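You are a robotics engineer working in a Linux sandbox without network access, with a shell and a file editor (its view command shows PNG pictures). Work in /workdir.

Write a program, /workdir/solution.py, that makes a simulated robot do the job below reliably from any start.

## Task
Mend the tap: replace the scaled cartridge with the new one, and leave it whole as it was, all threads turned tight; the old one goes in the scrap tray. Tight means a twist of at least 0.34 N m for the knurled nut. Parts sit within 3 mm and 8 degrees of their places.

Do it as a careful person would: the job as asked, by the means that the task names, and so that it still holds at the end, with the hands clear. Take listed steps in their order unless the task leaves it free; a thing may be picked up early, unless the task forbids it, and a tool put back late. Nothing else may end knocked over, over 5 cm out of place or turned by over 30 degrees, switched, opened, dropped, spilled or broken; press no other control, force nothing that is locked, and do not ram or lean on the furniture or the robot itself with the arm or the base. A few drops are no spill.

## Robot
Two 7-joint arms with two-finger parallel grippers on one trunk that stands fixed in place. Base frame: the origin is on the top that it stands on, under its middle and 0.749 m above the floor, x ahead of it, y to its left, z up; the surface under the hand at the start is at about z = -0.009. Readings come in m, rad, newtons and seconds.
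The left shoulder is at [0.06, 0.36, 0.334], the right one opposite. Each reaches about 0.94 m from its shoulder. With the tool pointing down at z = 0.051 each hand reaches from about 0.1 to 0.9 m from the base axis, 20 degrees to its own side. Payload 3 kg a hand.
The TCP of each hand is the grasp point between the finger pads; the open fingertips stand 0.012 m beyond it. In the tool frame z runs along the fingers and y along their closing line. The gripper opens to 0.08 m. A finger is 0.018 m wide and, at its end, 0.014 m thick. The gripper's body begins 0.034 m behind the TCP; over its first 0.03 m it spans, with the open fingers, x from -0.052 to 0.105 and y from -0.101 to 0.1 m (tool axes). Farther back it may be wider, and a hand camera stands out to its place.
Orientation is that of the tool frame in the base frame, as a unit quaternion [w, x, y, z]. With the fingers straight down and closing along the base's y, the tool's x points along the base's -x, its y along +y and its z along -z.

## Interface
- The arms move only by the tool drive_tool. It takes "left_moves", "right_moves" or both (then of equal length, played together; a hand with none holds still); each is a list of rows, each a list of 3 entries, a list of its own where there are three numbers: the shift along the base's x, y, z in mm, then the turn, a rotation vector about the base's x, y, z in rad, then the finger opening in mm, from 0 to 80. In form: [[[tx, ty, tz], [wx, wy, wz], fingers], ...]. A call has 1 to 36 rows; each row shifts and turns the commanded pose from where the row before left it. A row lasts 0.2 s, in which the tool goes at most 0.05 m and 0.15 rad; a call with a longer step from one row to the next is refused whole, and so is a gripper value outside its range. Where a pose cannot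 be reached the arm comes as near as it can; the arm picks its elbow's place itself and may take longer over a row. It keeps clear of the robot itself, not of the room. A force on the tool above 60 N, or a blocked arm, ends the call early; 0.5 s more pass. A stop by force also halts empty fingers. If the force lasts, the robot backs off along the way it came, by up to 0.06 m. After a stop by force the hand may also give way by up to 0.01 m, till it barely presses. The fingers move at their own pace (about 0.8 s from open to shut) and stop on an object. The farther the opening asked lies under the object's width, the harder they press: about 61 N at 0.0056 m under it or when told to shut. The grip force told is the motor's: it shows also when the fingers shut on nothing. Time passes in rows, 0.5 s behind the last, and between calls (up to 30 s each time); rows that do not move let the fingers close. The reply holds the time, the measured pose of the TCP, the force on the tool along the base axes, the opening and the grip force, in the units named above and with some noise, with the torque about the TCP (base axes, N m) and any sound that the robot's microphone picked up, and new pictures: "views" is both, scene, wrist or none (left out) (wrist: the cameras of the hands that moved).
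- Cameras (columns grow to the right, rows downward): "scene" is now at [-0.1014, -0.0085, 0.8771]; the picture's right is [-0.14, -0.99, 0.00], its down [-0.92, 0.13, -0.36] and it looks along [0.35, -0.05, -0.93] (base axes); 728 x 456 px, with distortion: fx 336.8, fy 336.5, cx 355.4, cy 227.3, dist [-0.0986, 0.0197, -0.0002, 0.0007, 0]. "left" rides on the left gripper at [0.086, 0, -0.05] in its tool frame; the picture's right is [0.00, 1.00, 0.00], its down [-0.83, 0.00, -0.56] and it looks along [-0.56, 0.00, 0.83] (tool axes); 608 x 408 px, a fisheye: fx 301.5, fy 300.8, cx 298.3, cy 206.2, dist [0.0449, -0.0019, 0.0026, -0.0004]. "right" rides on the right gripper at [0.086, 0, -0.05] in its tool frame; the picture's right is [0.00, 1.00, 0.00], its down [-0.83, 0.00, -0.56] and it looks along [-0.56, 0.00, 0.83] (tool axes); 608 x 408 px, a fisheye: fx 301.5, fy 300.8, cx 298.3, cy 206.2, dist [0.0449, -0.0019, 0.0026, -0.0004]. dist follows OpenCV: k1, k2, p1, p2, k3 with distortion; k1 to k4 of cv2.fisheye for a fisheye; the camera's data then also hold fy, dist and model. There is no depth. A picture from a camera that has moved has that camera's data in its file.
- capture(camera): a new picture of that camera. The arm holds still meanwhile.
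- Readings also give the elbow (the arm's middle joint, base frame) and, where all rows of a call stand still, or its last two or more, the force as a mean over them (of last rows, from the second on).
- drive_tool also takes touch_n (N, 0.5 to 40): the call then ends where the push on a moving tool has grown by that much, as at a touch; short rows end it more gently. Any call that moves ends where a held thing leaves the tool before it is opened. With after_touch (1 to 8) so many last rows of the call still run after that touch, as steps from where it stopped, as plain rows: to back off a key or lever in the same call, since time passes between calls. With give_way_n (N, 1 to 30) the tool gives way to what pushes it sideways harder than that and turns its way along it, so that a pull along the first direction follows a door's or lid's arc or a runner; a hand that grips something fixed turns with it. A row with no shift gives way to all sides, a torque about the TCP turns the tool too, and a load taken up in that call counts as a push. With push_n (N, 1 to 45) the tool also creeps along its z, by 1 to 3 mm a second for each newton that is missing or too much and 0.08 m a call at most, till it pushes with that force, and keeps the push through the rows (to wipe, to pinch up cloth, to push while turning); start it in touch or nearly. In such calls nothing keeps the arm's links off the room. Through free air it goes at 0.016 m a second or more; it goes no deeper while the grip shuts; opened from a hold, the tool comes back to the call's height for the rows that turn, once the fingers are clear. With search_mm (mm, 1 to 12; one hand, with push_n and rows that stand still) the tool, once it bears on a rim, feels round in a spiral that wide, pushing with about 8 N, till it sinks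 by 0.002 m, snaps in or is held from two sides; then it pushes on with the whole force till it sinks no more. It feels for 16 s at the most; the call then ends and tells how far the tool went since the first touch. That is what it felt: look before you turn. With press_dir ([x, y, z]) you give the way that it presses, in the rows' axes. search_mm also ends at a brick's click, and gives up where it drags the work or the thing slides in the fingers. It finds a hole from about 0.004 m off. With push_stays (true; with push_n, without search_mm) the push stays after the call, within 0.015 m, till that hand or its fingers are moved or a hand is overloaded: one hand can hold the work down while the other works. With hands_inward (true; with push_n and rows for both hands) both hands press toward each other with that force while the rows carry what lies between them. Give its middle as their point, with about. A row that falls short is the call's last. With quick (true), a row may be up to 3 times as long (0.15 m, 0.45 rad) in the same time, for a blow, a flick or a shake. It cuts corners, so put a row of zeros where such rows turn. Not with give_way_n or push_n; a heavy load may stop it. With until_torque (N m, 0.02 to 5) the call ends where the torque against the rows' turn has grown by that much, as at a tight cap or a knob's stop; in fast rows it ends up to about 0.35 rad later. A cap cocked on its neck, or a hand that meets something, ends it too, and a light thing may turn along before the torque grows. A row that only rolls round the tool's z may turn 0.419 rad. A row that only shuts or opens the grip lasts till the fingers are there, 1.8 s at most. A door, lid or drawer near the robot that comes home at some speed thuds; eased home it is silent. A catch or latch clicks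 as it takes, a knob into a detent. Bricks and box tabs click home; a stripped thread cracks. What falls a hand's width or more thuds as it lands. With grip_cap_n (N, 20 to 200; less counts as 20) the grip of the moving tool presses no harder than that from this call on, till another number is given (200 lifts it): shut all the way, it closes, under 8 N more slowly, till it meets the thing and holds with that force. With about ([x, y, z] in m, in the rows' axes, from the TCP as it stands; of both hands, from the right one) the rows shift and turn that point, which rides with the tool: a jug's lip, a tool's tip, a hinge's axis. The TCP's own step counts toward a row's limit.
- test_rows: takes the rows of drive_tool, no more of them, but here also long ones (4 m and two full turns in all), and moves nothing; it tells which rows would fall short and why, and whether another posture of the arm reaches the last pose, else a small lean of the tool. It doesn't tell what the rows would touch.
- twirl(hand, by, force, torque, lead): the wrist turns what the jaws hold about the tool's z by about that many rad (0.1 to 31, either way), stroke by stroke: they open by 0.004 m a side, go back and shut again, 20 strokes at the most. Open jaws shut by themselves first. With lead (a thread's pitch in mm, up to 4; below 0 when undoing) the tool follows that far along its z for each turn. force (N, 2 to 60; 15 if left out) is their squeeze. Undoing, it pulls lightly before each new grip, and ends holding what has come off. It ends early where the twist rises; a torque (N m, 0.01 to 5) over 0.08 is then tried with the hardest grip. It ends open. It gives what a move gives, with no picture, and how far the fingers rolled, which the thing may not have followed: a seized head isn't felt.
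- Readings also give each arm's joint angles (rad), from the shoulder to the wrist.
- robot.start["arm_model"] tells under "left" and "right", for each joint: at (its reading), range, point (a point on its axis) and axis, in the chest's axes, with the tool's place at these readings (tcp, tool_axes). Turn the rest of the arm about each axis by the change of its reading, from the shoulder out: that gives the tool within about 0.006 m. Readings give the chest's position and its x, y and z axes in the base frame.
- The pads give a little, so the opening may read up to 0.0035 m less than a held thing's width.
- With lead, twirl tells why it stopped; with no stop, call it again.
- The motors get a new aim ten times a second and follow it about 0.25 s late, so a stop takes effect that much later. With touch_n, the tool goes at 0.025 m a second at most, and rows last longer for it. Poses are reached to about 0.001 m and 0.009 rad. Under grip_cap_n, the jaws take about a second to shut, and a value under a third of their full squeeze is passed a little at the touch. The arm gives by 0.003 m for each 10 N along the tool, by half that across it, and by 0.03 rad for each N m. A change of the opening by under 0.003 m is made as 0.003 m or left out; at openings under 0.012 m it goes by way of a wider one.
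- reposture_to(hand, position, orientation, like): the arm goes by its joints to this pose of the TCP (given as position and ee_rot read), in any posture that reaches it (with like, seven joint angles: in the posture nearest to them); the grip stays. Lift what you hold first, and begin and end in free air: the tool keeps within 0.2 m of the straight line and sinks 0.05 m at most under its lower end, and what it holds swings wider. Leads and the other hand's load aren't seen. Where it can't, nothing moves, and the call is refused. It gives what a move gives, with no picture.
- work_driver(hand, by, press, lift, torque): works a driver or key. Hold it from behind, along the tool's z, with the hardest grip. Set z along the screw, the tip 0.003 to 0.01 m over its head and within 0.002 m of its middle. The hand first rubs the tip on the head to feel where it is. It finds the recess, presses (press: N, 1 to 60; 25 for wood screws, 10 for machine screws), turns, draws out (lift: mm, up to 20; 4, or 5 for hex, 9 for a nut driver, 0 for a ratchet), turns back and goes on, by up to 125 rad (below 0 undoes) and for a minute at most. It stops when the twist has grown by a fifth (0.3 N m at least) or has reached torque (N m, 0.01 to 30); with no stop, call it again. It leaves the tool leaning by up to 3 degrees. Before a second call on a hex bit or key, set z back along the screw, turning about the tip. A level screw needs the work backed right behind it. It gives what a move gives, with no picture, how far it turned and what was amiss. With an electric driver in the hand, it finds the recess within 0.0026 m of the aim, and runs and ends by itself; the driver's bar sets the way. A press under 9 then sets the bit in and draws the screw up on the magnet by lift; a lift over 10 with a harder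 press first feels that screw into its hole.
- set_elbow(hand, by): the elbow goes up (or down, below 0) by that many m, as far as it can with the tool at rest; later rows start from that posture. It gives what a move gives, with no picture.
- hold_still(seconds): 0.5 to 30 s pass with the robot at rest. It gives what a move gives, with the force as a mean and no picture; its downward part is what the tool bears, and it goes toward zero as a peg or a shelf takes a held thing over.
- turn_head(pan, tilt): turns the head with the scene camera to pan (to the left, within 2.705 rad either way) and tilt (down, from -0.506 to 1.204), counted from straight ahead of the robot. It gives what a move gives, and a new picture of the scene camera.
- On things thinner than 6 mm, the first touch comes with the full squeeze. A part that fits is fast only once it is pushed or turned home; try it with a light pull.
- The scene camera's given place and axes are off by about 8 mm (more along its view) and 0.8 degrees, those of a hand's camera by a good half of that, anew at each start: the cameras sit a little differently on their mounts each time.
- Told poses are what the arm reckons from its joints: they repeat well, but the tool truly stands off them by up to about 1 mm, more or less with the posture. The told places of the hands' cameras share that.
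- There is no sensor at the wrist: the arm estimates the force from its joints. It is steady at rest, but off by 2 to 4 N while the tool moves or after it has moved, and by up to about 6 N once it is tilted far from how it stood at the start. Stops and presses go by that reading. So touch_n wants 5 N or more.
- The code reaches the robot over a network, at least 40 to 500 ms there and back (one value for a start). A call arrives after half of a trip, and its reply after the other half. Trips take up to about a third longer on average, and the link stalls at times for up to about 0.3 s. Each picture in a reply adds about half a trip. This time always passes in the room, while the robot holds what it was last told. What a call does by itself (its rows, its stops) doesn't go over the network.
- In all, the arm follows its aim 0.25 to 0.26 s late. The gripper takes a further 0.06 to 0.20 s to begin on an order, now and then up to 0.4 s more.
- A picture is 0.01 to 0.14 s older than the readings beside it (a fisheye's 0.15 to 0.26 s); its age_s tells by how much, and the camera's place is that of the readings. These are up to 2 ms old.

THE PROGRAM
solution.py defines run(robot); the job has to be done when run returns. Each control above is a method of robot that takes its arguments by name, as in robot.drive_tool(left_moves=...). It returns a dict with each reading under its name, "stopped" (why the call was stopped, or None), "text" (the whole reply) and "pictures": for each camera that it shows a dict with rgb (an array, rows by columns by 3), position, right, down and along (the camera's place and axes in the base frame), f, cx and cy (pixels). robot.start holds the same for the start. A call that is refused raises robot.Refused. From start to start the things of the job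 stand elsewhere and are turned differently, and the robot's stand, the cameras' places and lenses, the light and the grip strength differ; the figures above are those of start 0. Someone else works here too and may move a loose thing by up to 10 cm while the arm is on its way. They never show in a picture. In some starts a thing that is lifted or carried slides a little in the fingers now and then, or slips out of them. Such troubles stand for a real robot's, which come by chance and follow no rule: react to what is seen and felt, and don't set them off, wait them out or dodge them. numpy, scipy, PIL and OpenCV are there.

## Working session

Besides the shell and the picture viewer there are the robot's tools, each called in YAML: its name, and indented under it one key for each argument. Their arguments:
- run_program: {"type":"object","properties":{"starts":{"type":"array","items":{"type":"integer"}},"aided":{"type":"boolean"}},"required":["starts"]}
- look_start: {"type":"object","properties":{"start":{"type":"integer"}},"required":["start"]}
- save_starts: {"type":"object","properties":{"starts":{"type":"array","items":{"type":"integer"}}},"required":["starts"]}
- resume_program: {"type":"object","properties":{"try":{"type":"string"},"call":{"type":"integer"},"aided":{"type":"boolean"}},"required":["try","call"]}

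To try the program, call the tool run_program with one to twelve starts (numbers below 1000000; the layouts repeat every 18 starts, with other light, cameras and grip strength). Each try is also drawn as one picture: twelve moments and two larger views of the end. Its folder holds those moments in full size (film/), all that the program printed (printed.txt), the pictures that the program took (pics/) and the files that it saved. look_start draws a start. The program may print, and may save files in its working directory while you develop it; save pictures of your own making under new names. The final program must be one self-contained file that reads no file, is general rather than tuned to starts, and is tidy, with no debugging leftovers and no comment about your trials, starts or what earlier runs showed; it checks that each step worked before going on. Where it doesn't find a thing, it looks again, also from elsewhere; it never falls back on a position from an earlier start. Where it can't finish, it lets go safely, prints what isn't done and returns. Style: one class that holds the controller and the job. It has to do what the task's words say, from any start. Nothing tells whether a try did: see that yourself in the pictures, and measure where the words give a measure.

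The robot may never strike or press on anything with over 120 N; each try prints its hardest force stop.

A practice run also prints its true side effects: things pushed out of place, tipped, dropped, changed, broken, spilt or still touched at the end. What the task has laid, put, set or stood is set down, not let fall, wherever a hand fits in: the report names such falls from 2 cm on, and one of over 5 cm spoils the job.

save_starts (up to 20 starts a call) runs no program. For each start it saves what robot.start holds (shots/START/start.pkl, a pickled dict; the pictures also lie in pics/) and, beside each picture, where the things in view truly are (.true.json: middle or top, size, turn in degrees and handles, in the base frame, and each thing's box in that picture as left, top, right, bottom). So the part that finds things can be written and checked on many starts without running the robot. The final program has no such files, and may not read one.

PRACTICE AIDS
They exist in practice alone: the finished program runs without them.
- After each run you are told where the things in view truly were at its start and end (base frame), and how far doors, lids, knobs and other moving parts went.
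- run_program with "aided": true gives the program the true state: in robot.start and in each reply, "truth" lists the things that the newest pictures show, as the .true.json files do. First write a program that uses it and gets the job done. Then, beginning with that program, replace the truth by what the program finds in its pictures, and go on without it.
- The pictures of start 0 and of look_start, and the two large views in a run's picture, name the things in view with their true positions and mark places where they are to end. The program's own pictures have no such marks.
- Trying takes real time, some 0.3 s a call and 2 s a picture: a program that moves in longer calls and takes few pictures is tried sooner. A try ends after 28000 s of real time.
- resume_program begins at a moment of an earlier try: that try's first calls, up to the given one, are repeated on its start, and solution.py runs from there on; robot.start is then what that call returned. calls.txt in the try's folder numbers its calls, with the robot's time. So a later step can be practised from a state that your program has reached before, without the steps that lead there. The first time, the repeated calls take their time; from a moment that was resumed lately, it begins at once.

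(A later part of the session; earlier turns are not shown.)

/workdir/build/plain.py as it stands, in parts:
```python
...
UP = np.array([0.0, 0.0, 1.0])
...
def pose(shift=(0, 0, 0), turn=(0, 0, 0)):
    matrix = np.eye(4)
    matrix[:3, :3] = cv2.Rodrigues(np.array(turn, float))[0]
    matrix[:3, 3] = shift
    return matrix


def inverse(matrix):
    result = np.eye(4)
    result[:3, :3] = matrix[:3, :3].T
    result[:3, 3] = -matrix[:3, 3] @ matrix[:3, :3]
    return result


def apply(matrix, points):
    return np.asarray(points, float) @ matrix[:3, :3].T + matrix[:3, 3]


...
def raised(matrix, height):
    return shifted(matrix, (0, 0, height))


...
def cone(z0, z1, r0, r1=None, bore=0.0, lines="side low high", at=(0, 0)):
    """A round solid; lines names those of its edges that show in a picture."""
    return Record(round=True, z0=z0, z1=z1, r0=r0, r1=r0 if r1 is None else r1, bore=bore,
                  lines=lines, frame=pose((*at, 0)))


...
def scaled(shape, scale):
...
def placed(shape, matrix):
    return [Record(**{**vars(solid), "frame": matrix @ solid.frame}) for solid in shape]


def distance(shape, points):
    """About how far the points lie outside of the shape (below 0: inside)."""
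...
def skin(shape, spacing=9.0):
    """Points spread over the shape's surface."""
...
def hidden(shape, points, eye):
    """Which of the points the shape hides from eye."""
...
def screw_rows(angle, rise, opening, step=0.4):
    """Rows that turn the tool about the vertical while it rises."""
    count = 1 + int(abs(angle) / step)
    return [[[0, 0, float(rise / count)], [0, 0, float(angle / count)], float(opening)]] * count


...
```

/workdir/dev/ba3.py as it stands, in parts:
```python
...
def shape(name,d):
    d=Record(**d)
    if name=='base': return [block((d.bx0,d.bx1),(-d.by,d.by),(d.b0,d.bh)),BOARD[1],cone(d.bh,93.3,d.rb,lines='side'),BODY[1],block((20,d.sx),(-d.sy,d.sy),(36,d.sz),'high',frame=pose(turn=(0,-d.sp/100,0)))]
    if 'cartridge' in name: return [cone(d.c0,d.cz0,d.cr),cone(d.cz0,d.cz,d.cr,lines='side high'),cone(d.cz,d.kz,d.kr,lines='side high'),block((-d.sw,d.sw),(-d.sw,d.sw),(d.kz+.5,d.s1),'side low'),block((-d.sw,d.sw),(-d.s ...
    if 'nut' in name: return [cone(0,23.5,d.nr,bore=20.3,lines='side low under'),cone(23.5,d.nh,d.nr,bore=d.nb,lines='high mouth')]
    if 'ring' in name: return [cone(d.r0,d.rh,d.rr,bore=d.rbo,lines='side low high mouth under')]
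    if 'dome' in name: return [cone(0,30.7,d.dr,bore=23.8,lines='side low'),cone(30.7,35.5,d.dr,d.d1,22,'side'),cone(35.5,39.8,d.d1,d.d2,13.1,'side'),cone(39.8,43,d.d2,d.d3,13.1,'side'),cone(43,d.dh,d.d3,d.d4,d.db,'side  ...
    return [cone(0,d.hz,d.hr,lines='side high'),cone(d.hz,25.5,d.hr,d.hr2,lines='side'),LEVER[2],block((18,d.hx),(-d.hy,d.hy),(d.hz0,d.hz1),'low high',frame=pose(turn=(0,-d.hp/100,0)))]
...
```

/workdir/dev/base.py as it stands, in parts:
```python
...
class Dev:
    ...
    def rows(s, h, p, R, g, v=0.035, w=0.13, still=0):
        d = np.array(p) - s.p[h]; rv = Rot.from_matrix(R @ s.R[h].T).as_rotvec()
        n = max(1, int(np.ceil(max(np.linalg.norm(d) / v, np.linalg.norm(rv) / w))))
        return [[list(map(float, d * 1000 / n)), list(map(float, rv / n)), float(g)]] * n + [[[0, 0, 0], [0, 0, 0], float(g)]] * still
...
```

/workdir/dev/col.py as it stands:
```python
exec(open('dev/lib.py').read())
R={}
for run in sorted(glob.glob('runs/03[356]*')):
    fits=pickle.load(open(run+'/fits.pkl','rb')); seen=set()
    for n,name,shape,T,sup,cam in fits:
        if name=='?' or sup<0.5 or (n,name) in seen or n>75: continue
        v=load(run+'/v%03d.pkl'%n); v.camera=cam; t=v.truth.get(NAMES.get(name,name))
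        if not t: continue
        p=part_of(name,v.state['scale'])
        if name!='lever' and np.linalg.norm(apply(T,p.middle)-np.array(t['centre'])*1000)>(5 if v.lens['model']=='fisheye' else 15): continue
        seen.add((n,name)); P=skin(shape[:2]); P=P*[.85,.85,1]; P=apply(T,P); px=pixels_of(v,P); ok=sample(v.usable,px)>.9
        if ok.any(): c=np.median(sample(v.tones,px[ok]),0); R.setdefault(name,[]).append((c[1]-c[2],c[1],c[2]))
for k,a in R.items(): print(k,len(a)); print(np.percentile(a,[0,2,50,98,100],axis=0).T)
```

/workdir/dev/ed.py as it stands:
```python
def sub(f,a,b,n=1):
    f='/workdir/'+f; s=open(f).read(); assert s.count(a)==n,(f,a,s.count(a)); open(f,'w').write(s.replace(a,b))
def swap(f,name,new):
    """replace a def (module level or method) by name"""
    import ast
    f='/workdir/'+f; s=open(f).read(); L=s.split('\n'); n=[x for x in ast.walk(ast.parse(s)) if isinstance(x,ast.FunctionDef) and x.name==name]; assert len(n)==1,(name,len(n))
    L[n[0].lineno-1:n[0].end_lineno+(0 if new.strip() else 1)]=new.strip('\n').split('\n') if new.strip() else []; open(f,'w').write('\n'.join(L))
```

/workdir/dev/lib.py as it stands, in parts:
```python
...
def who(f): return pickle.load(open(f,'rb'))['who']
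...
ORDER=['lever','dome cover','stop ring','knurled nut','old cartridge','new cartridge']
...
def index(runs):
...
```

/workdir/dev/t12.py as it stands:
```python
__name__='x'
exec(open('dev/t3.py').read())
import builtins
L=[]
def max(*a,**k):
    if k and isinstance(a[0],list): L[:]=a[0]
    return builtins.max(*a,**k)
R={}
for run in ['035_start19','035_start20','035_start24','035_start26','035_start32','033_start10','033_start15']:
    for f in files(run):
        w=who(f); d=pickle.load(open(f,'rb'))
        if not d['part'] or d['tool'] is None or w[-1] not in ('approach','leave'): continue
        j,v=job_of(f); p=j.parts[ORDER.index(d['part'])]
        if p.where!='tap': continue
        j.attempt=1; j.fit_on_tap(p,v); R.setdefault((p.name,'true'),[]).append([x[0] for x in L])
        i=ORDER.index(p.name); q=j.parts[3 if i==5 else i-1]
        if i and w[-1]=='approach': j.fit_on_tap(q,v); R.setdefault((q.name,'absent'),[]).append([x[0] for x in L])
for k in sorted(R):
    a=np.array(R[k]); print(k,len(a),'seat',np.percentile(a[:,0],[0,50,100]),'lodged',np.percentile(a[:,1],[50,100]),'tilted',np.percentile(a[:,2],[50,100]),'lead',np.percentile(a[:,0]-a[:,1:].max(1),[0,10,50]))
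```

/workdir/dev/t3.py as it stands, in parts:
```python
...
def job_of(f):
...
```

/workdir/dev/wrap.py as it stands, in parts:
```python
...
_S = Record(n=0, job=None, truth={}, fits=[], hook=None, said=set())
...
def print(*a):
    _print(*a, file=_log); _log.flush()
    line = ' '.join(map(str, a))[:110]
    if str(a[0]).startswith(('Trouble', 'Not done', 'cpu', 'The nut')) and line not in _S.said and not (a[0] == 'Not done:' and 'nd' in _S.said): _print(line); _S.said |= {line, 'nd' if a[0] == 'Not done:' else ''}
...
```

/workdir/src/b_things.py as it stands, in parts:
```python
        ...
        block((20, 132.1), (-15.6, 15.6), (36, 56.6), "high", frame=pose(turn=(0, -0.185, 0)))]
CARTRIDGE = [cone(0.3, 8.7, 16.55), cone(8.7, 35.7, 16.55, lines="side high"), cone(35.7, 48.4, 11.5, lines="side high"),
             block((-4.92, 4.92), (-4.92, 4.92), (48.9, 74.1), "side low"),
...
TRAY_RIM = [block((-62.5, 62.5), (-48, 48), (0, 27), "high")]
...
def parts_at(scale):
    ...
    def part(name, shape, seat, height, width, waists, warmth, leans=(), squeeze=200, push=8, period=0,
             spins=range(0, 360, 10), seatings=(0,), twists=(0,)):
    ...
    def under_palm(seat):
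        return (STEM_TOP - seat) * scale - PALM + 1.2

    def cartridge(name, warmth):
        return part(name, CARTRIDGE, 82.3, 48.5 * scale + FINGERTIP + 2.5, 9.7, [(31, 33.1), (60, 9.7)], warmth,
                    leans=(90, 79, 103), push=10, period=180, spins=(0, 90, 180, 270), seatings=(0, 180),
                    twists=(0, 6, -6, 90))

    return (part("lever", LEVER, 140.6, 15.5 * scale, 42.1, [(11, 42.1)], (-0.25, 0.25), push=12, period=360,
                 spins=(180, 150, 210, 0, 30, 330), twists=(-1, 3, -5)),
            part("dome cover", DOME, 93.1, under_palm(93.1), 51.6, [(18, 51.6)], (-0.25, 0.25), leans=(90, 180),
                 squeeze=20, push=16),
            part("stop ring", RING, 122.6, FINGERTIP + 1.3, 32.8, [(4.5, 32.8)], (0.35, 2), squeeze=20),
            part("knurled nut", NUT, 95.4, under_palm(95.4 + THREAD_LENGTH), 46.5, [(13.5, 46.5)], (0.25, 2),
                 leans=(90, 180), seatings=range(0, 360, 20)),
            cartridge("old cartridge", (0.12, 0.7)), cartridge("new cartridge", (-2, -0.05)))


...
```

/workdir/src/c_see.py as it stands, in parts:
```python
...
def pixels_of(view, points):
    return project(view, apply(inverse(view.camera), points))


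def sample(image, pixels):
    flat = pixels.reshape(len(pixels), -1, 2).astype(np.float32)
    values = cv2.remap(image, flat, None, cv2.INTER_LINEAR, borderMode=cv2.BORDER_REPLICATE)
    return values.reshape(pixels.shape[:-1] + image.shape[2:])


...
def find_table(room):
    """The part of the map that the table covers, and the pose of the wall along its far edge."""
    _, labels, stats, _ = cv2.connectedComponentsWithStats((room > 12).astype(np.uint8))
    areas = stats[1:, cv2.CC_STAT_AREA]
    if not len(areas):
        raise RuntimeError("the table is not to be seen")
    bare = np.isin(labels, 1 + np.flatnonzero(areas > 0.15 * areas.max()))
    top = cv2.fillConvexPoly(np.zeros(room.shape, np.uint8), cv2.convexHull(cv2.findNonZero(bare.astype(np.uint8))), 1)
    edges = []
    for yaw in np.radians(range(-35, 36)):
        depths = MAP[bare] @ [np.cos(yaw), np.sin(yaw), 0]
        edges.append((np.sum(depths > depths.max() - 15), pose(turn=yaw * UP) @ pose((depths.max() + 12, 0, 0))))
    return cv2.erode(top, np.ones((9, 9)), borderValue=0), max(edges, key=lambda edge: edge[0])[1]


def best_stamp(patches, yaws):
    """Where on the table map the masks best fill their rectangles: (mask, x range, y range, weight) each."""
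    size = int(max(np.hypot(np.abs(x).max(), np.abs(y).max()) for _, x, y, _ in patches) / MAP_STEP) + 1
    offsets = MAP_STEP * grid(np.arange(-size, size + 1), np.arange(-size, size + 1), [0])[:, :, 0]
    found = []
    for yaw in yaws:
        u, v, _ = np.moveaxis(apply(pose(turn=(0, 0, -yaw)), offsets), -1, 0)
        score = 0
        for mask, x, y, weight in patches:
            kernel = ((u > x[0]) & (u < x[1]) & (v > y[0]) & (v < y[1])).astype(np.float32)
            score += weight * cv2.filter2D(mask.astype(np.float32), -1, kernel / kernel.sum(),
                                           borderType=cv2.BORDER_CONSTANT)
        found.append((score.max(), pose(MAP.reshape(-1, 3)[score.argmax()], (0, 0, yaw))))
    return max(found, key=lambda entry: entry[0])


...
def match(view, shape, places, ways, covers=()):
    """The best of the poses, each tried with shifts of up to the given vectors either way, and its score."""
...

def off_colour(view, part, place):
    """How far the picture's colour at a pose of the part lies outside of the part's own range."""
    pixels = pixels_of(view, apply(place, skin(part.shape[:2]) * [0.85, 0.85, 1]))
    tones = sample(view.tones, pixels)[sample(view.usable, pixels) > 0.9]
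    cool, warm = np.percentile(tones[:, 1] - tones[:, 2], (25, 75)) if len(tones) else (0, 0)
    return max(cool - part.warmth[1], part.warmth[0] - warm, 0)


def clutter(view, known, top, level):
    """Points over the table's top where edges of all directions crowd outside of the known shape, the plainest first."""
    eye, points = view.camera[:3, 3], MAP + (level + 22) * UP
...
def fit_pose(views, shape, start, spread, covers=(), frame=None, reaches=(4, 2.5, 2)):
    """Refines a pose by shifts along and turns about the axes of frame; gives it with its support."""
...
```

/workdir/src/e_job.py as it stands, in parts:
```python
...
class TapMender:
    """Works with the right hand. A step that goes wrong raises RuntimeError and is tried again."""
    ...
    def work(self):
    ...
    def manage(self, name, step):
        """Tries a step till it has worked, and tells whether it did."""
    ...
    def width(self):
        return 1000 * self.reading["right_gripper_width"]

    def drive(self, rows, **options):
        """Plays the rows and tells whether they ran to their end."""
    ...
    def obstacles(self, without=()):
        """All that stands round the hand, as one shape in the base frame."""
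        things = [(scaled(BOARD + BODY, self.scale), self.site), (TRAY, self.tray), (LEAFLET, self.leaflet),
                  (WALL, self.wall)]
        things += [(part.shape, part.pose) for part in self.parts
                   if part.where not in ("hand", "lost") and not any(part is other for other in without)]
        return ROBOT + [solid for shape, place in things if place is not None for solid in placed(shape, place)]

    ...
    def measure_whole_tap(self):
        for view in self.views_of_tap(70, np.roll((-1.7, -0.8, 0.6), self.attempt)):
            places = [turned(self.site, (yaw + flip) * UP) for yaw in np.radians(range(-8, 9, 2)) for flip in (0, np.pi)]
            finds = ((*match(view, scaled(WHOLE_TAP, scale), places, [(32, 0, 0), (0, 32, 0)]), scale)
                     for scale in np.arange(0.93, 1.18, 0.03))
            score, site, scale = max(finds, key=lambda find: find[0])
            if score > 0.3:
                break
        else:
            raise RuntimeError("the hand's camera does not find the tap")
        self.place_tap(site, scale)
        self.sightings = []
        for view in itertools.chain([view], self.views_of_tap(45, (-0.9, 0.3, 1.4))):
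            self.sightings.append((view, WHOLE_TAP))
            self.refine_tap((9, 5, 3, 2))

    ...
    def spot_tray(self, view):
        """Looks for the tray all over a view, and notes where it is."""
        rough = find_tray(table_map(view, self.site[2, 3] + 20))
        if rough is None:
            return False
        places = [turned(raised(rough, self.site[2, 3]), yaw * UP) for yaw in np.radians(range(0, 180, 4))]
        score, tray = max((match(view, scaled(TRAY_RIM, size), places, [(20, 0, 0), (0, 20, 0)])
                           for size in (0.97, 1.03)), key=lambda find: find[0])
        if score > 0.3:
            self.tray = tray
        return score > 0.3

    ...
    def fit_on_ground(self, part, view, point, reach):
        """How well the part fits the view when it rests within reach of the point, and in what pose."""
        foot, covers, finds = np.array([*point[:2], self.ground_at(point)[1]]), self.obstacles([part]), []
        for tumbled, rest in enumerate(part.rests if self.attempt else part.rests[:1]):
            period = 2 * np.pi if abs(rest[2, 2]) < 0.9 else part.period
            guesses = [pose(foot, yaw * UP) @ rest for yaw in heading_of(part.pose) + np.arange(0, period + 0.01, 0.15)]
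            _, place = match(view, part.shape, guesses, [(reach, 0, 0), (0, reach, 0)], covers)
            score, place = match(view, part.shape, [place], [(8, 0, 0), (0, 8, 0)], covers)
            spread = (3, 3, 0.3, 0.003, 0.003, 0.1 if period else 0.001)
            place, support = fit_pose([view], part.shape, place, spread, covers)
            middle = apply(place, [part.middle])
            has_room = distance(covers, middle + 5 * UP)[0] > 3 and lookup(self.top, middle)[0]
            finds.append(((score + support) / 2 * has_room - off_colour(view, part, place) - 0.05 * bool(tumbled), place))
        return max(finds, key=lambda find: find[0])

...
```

```bash
cd /workdir && cat > /tmp/e.py <<'EOF'
exec(open('dev/ed.py').read())
C='src/c_see.py'
swap(C,'off_colour','''
def off_colour(view, part, place):
    """How far the picture's colour on the part's near wall, at that pose, lies outside of the part's own range."""
    points = skin(part.shape[:2])
    points = points[~hidden(part.shape, points, apply(inverse(place), view.camera[:3, 3]))]
    pixels = pixels_of(view, apply(place, points * [0.85, 0.85, 1]))
    tones = sample(view.tones, pixels)[sample(view.usable, pixels) > 0.9]
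    warmth = np.median(tones[:, 1] - tones[:, 2]) if len(tones) else 0
    return abs(warmth - np.clip(warmth, *part.warmth))
''')
sub('dev/col.py','''P=skin(shape[:2]); P=P*''','''P=skin(shape[:2]); P=P[~hidden(shape,P,apply(inverse(T),cam[:3,3]))]; P=P*''')
sub('dev/col.py','print(k,len(a)); print(np.percentile(a,[0,2,50,98,100],axis=0).T)','print(k,len(a),np.percentile(a,[0,2,50,98,100],axis=0).T[0])')
EOF
python3 /tmp/e.py; python3 dev/col.py & python3 dev/t12.py; wait
```

```text
lever 143 [-0.03 -0.02  0.07  0.18  0.22]
dome cover 182 [-0.3  -0.28 -0.06  0.15  0.19]
stop ring 204 [0.4  0.58 0.81 1.13 1.25]
knurled nut 207 [0.27 0.48 0.71 1.02 1.1 ]
old cartridge 134 [0.19 0.19 0.35 0.63 0.75]
new cartridge 165 [-0.93 -0.9  -0.61 -0.03  0.46]
('dome cover', 'absent') 10 seat [-0.12  0.04  0.16] lodged [-0.11  0.02] tilted [0.37 0.41] lead [-0.48 -0.46 -0.33]
('dome cover', 'true') 21 seat [0.49 0.62 0.7 ] lodged [0.42 0.59] tilted [0.21 0.37] lead [0.1  0.11 0.12]
('knurled nut', 'absent') 7 seat [0.17 0.2  0.31] lodged [0.22 0.31] tilted [0.27 0.31] lead [-0.1  -0.09 -0.06]
('knurled nut', 'true') 21 seat [0.62 0.73 0.78] lodged [0.59 0.65] tilted [0.4  0.51] lead [0.1  0.11 0.12]
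('lever', 'absent') 7 seat [0.08 0.11 0.18] lodged [0.01 0.07] tilted [0.15 0.24] lead [-0.09 -0.08 -0.01]
('lever', 'true') 21 seat [0.32 0.54 0.65] lodged [0.45 0.54] tilted [0.36 0.46] lead [0.05 0.06 0.1 ]
('new cartridge', 'true') 14 seat [-0.17  0.53  0.58] lodged [0.37 0.47] tilted [0.16 0.44] lead [-0.55  0.08  0.15]
('old cartridge', 'true') 7 seat [0.42 0.51 0.57] lodged [0.38 0.42] tilted [0.19 0.36] lead [0.11 0.12 0.13]
('stop ring', 'absent') 7 seat [0.2  0.29 0.32] lodged [0.15 0.22] tilted [0.27 0.29] lead [-0.07 -0.06  0.03]
('stop ring', 'true') 24 seat [0.46 0.66 0.71] lodged [0.55 0.61] tilted [0.43 0.58] lead [0.07 0.1  0.12]
```

```bash
cd /workdir && cat > /tmp/e.py <<'EOF'
exec(open('dev/ed.py').read())
C='src/c_see.py'; E='src/e_job.py'
swap(C,'off_colour','''
def off_colour(view, part, place, covers):
    """How far the picture's colour on the part's wall, at that pose, lies outside of the part's own range."""
    points = skin(part.shape[:3])
    pixels = pixels_of(view, apply(place, points * [0.85, 0.85, 1]))
    covered = hidden(placed(part.shape, place) + covers, apply(place, points), view.camera[:3, 3])
    tones = sample(view.tones, pixels)[(sample(view.usable, pixels) > 0.9) & ~covered]
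    warmth = np.median(tones[:, 1] - tones[:, 2]) if len(tones) else 0
    return min(abs(warmth - np.clip(warmth, *part.warmth)), 0.25)


def appraise(view, part, place, spread, covers, doubt):
    """Refines a pose of the part; gives how well edges, colour and room bear it out, and the pose."""
    place, support = fit_pose([view], part.shape, place, spread, covers)
    score, _ = match(view, part.shape, [place], [UP], covers)
    overlaps = distance(covers, apply(place, skin(part.shape))).min() < -4
    return (score + support) / 2 - off_colour(view, part, place, covers) - 0.15 * overlaps - doubt, place


def best_of(finds):
    return max(finds, key=lambda find: find[0])
''')
sub(E,'''            score, place = match(view, part.shape, [place], [(8, 0, 0), (0, 8, 0)], covers)
            spread = (3, 3, 0.3, 0.003, 0.003, 0.1 if period else 0.001)
            place, support = fit_pose([view], part.shape, place, spread, covers)
''','''            _, place = match(view, part.shape, [place], [(8, 0, 0), (0, 8, 0)], covers)
            spread = (3, 3, 0.3, 0.003, 0.003, 0.1 if period else 0.001)
            merit, place = appraise(view, part, place, spread, covers, 0.05 * bool(tumbled))
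''')
sub(E,'''            finds.append(((score + support) / 2 * has_room - off_colour(view, part, place) - 0.05 * bool(tumbled), place))
''','''            finds.append((merit * has_room, place))
''')
sub(E,'''            place, support = fit_pose([view], part.shape, place, spread, covers)
            score, _ = match(view, part.shape, [place], [UP], covers)
            place = raised(place, max(seat[2, 3] - place[2, 3], 0))
            finds.append(((score + support) / 2 - off_colour(view, part, place) - doubt, place))
''','''            merit, place = appraise(view, part, place, spread, covers, doubt)
            finds.append((merit, raised(place, max(seat[2, 3] - place[2, 3], 0))))
''')
sub(E,'return max(finds, key=lambda find: find[0])','return best_of(finds)',2)
sub(E,'max(finds, key=lambda find: find[0])','best_of(finds)',3)
sub(E,'''        score, tray = max((match(view, scaled(TRAY_RIM, size), places, [(20, 0, 0), (0, 20, 0)])
                           for size in (0.97, 1.03)), key=lambda find: find[0])
''','''        score, tray = best_of(match(view, scaled(TRAY_RIM, size), places, [(20, 0, 0), (0, 20, 0)]) for size in (0.97, 1.03))
''')
sub(C,'max(found, key=lambda entry: entry[0])','best_of(found)'); sub(C,'max(edges, key=lambda edge: edge[0])','best_of(edges)')
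sub('src/b_things.py','[(18, 51.6)], (-0.25, 0.25)','[(18, 51.6)], (-0.4, 0.25)'); sub('src/b_things.py','[(11, 42.1)], (-0.25, 0.25)','[(11, 42.1)], (-0.4, 0.3)'); sub('src/b_things.py','(0.12, 0.7)','(0.12, 0.8)')
sub('dev/col.py','''P=skin(shape[:2]); P=P[~hidden(shape,P,apply(inverse(T),cam[:3,3]))];''','''j=job_of(run+'/v%03d.pkl'%n)[0]; cov=j.obstacles([j.parts[ORDER.index(name)]]); P=skin(shape[:3]); P=P[~hidden(placed(shape,T)+cov,apply(T,P),cam[:3,3])]
        if not len(P) or 'carry_over' in v.who: continue
        pass;''')
sub('dev/col.py',"exec(open('dev/lib.py').read())","__name__='x'; exec(open('dev/t3.py').read())")
sub('dev/col.py',"R.setdefault(name,[])","name[:3]=='new' and c[1]-c[2]>-0.2 and print(run,n,v.who[-2:],c[1]-c[2],ok.sum()); R.setdefault(name,[])")
EOF
python3 /tmp/e.py; python3 dev/col.py & python3 dev/t12.py; wait;  python3 dev/t10.py | grep merit
```

```text
('dome cover', 'absent') 10 seat [0.1  0.19 0.23] lodged [-0.03  0.06] tilted [0.24 0.4 ] lead [-0.28 -0.26 -0.04]
('dome cover', 'true') 21 seat [0.49 0.62 0.7 ] lodged [0.42 0.59] tilted [0.17 0.37] lead [0.1  0.11 0.12]
('knurled nut', 'absent') 7 seat [0.16 0.2  0.31] lodged [0.22 0.31] tilted [0.23 0.31] lead [-0.08 -0.07 -0.06]
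('knurled nut', 'true') 21 seat [0.62 0.73 0.78] lodged [0.59 0.65] tilted [0.25 0.51] lead [0.1  0.11 0.12]
('lever', 'absent') 7 seat [0.08 0.11 0.18] lodged [0.01 0.07] tilted [0.15 0.24] lead [-0.09 -0.08 -0.01]
('lever', 'true') 21 seat [0.32 0.54 0.65] lodged [0.45 0.54] tilted [0.36 0.46] lead [0.05 0.06 0.1 ]
('new cartridge', 'true') 14 seat [0.33 0.38 0.43] lodged [0.23 0.32] tilted [0.07 0.29] lead [0.1  0.1  0.15]
('old cartridge', 'true') 7 seat [0.27 0.36 0.42] lodged [0.23 0.27] tilted [0.04 0.24] lead [0.11 0.12 0.13]
('stop ring', 'absent') 7 seat [0.2  0.29 0.32] lodged [0.15 0.22] tilted [0.27 0.29] lead [-0.07 -0.06  0.03]
('stop ring', 'true') 24 seat [0.46 0.66 0.71] lodged [0.55 0.61] tilted [0.28 0.58] lead [0.07 0.1  0.12]
036_start0 31 old cartridge table merit 0.46 err [-0.36  0.12 -1.5 ] lean 90/90 2.5s
036_start1 37 old cartridge table merit 0.56 err [ 0.75  0.16 -0.2 ] lean 90/90 2.2s
036_start2 30 old cartridge tap merit 0.37 err [-1.83 -4.12  9.66] lean 18/16 2.1s
036_start3 45 new cartridge table merit 0.39 err [-0.51 -0.04 -0.31] lean 90/90 2.4s
036_start5 36 old cartridge tap merit 0.31 err [-0.85 -0.73  2.01] lean 64/63 2.3s
036_start6 45 new cartridge tray merit 0.08 err [ 0.78 -1.28 -0.03] lean 90/90 3.5s
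036_start6 60 stop ring table merit 0.75 err [ 1.53  0.05 -0.69] lean 0/0 0.1s
036_start7 36 old cartridge tray merit 0.52 err [-0.92 -1.19 -0.96] lean 79/79 2.1s
036_start8 31 old cartridge table merit 0.43 err [-0.1  -0.25 -0.69] lean 90/90 2.5s
036_start10 30 old cartridge tap merit 0.42 err [-0.37 -0.58  3.46] lean 60/63 2.2s
036_start11 43 new cartridge table merit 0.46 err [-1.73  0.09 -0.34] lean 90/90 2.5s
035_start23 38 new cartridge table merit 0.32 err [ 0.98  0.99 -1.77] lean 103/103 2.3sTraceback (most recent call last):
  File "/workdir/dev/col.py", line 11, in <module>
    seen.add((n,name)); j=job_of(run+'/v%03d.pkl'%n)[0]; cov=j.obstacles([j.parts[ORDER.index(name)]]); P=skin(shape[:3]); P=P[~hidden(placed(shape,T)+cov,apply(T,P),cam[:3,3])]
                          ~~~~~~^^^^^^^^^^^^^^^^^^^^
  File "<string>", line 5, in job_of
  File "/workdir/build/plain.py", line 956, in place_tap
    def measure_whole_tap(self):
                            ^^^^
  File "/workdir/build/plain.py", line 41, in raised
    return shifted(matrix, (0, 0, height))
  File "/workdir/build/plain.py", line 37, in shifted
    return pose(shift) @ matrix
           ~~~~~~~~~~~~^~~~~~~~
ValueError: matmul: Input operand 1 does not have enough dimensions (has 0, gufunc core with signature (n?,k),(k,m?)->(n?,m?) requires 1)
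```

```bash
cd /workdir && cat > /tmp/e.py <<'EOF'
exec(open('dev/ed.py').read())
C='src/c_see.py'; E='src/e_job.py'
sub(C,'skin(part.shape[:3])','skin(part.shape[:2])')
sub(C,'- 0.15 * overlaps - doubt, place','- doubt * (1 + overlaps), place')
sub('src/b_things.py','[cone(0.3, 8.7, 16.55), cone(8.7, 35.7, 16.55, lines="side high"), cone(35.7, 48.4, 11.5, lines="side high"),','[cone(8.7, 35.7, 16.55, lines="side high"), cone(35.7, 48.4, 11.5, lines="side high"), cone(0.3, 8.7, 16.55),')
sub('dev/col.py','shape[:3]','shape[:2]'); sub('dev/col.py','or n>75','or n>75 or n<3')
EOF
python3 /tmp/e.py; python3 dev/col.py & python3 dev/t10.py | grep merit; wait
cat > dev/drop.py <<'EOF'

# ---- practice hook: lets parts fall on their way, to exercise the recovery
DROP = {('old cartridge', 0): 1, ('new cartridge', 1): 1, ('knurled nut', 1): 1, ('stop ring', 1): 1, ('dome cover', 1): 1, ('lever', 1): 1}
TRIES = 8
def hook(j):
    rng = np.random.default_rng(int(1e4 * j.reading['pictures']['scene']['f']) % 10**6); done = set(); drive = TapMender.drive
    def drive2(s, rows, **o):
        who = [x.name for x in _tb.extract_stack()]
        key = s.held and (s.held.name, int('insert' in who))
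        if s.held and who[-3:-1] == ['carry_over', 'travel'] and key not in done:
            done.add(key)
            if rng.random() < DROP.get(key, 0):
                k = int(rng.integers(0, min(len(rows), 33))); w = s.width() + 14
                print('DROP', key, k, 'of', len(rows))
                s.reading = s.robot.drive_tool(right_moves=rows[:k] + [[a, b, w] for a, b, _ in (rows + screw_rows(0, 0, 0) * 3)[k:k + 3]])
                return drive(s, screw_rows(0, 0, 0))
        return drive(s, rows, **o)
    TapMender.drive = drive2
    look = TapMender.look; limit = [0]; manage = TapMender.manage
    def look2(s):
        if _S.n > limit[0]: raise StopIteration_()
        return look(s)
    class StopIteration_(Exception): pass
    def manage2(s, name, step): limit[0] = _S.n + 70; return manage(s, name, step)
    TapMender.look, TapMender.manage = look2, manage2
    try: j.work()
    except StopIteration_: print('Not done: gave up', _S.part)
_S.hook = hook
EOF
./mk dev/drop.py
```

```text
runs/036_start3 43 ['search', 'lookouts'] 0.010474201 60
runs/036_start3 44 ['search', 'lookouts'] -0.15853937 64
runs/036_start3 45 ['search', 'lookouts'] -0.15562275 64
runs/036_start3 46 ['search', 'lookouts'] -0.14969411 64
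runs/036_start3 47 ['search', 'lookouts'] -0.1525188 64
runs/036_start3 48 ['search', 'lookouts'] -0.15398428 64
runs/036_start3 49 ['search', 'lookouts'] -0.14844744 64
runs/036_start3 50 ['search', 'lookouts'] -0.15233529 64
runs/036_start3 51 ['search', 'lookouts'] -0.14440243 64
runs/036_start3 52 ['search', 'lookouts'] -0.16022761 64
runs/036_start3 53 ['search', 'lookouts'] -0.109335795 64
runs/036_start6 45 ['pick', 'approach'] 0.15767092 20
lever 104 [-0.03 -0.02  0.07  0.18  0.19]
dome cover 140 [-0.3  -0.28 -0.07  0.15  0.19]
stop ring 157 [0.48 0.61 0.81 1.14 1.25]
knurled nut 157 [0.27 0.47 0.72 1.04 1.1 ]
old cartridge 103 [0.17 0.19 0.35 0.64 0.75]
new cartridge 114 [-0.92 -0.9  -0.6  -0.12  0.16]
036_start0 31 old cartridge table merit 0.46 err [-0.36  0.12 -1.5 ] lean 90/90 2.9s
036_start1 37 old cartridge table merit 0.56 err [ 0.75  0.16 -0.2 ] lean 90/90 2.7s
036_start2 30 old cartridge tap merit 0.37 err [-1.83 -4.12  9.66] lean 18/16 4.2s
036_start3 45 new cartridge table merit 0.49 err [-0.51 -0.04 -0.31] lean 90/90 3.0s
036_start5 36 old cartridge tap merit 0.31 err [-0.85 -0.73  2.01] lean 64/63 4.1s
036_start6 45 new cartridge tray merit 0.36 err [ 0.78 -1.28 -0.03] lean 90/90 4.3s
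036_start6 60 stop ring table merit 0.75 err [ 1.53  0.05 -0.69] lean 0/0 0.1s
036_start7 36 old cartridge tray merit 0.52 err [-0.92 -1.19 -0.96] lean 79/79 2.5s
036_start8 31 old cartridge table merit 0.43 err [-0.1  -0.25 -0.69] lean 90/90 3.1s
036_start10 30 old cartridge tap merit 0.42 err [-0.37 -0.58  3.46] lean 60/63 2.6s
036_start11 43 new cartridge table merit 0.46 err [-1.73  0.09 -0.34] lean 90/90 2.8s
035_start23 38 new cartridge table merit 0.51 err [ 0.98  0.99 -1.77] lean 103/103 2.3s
1523 build/plain.py
```

```bash
cd /workdir && ls && wc -l src/* && cat mk
```

```text
build
dev
mk
pics
runs
shots
solution.py
src
src_v1
start0
  225 src/a_geom.py
  123 src/b_things.py
  323 src/c_see.py
   59 src/d_paths.py
  793 src/e_job.py
 1523 total
#!/bin/bash
# mk [final | extra.py]
cd /workdir; cat src/*.py > build/plain.py
if [ "$1" = final ]; then cp build/plain.py solution.py; else cat build/plain.py dev/wrap.py $1 > solution.py; fi
python3 -c "import ast;ast.parse(open('solution.py').read())" && wc -l build/plain.py
```

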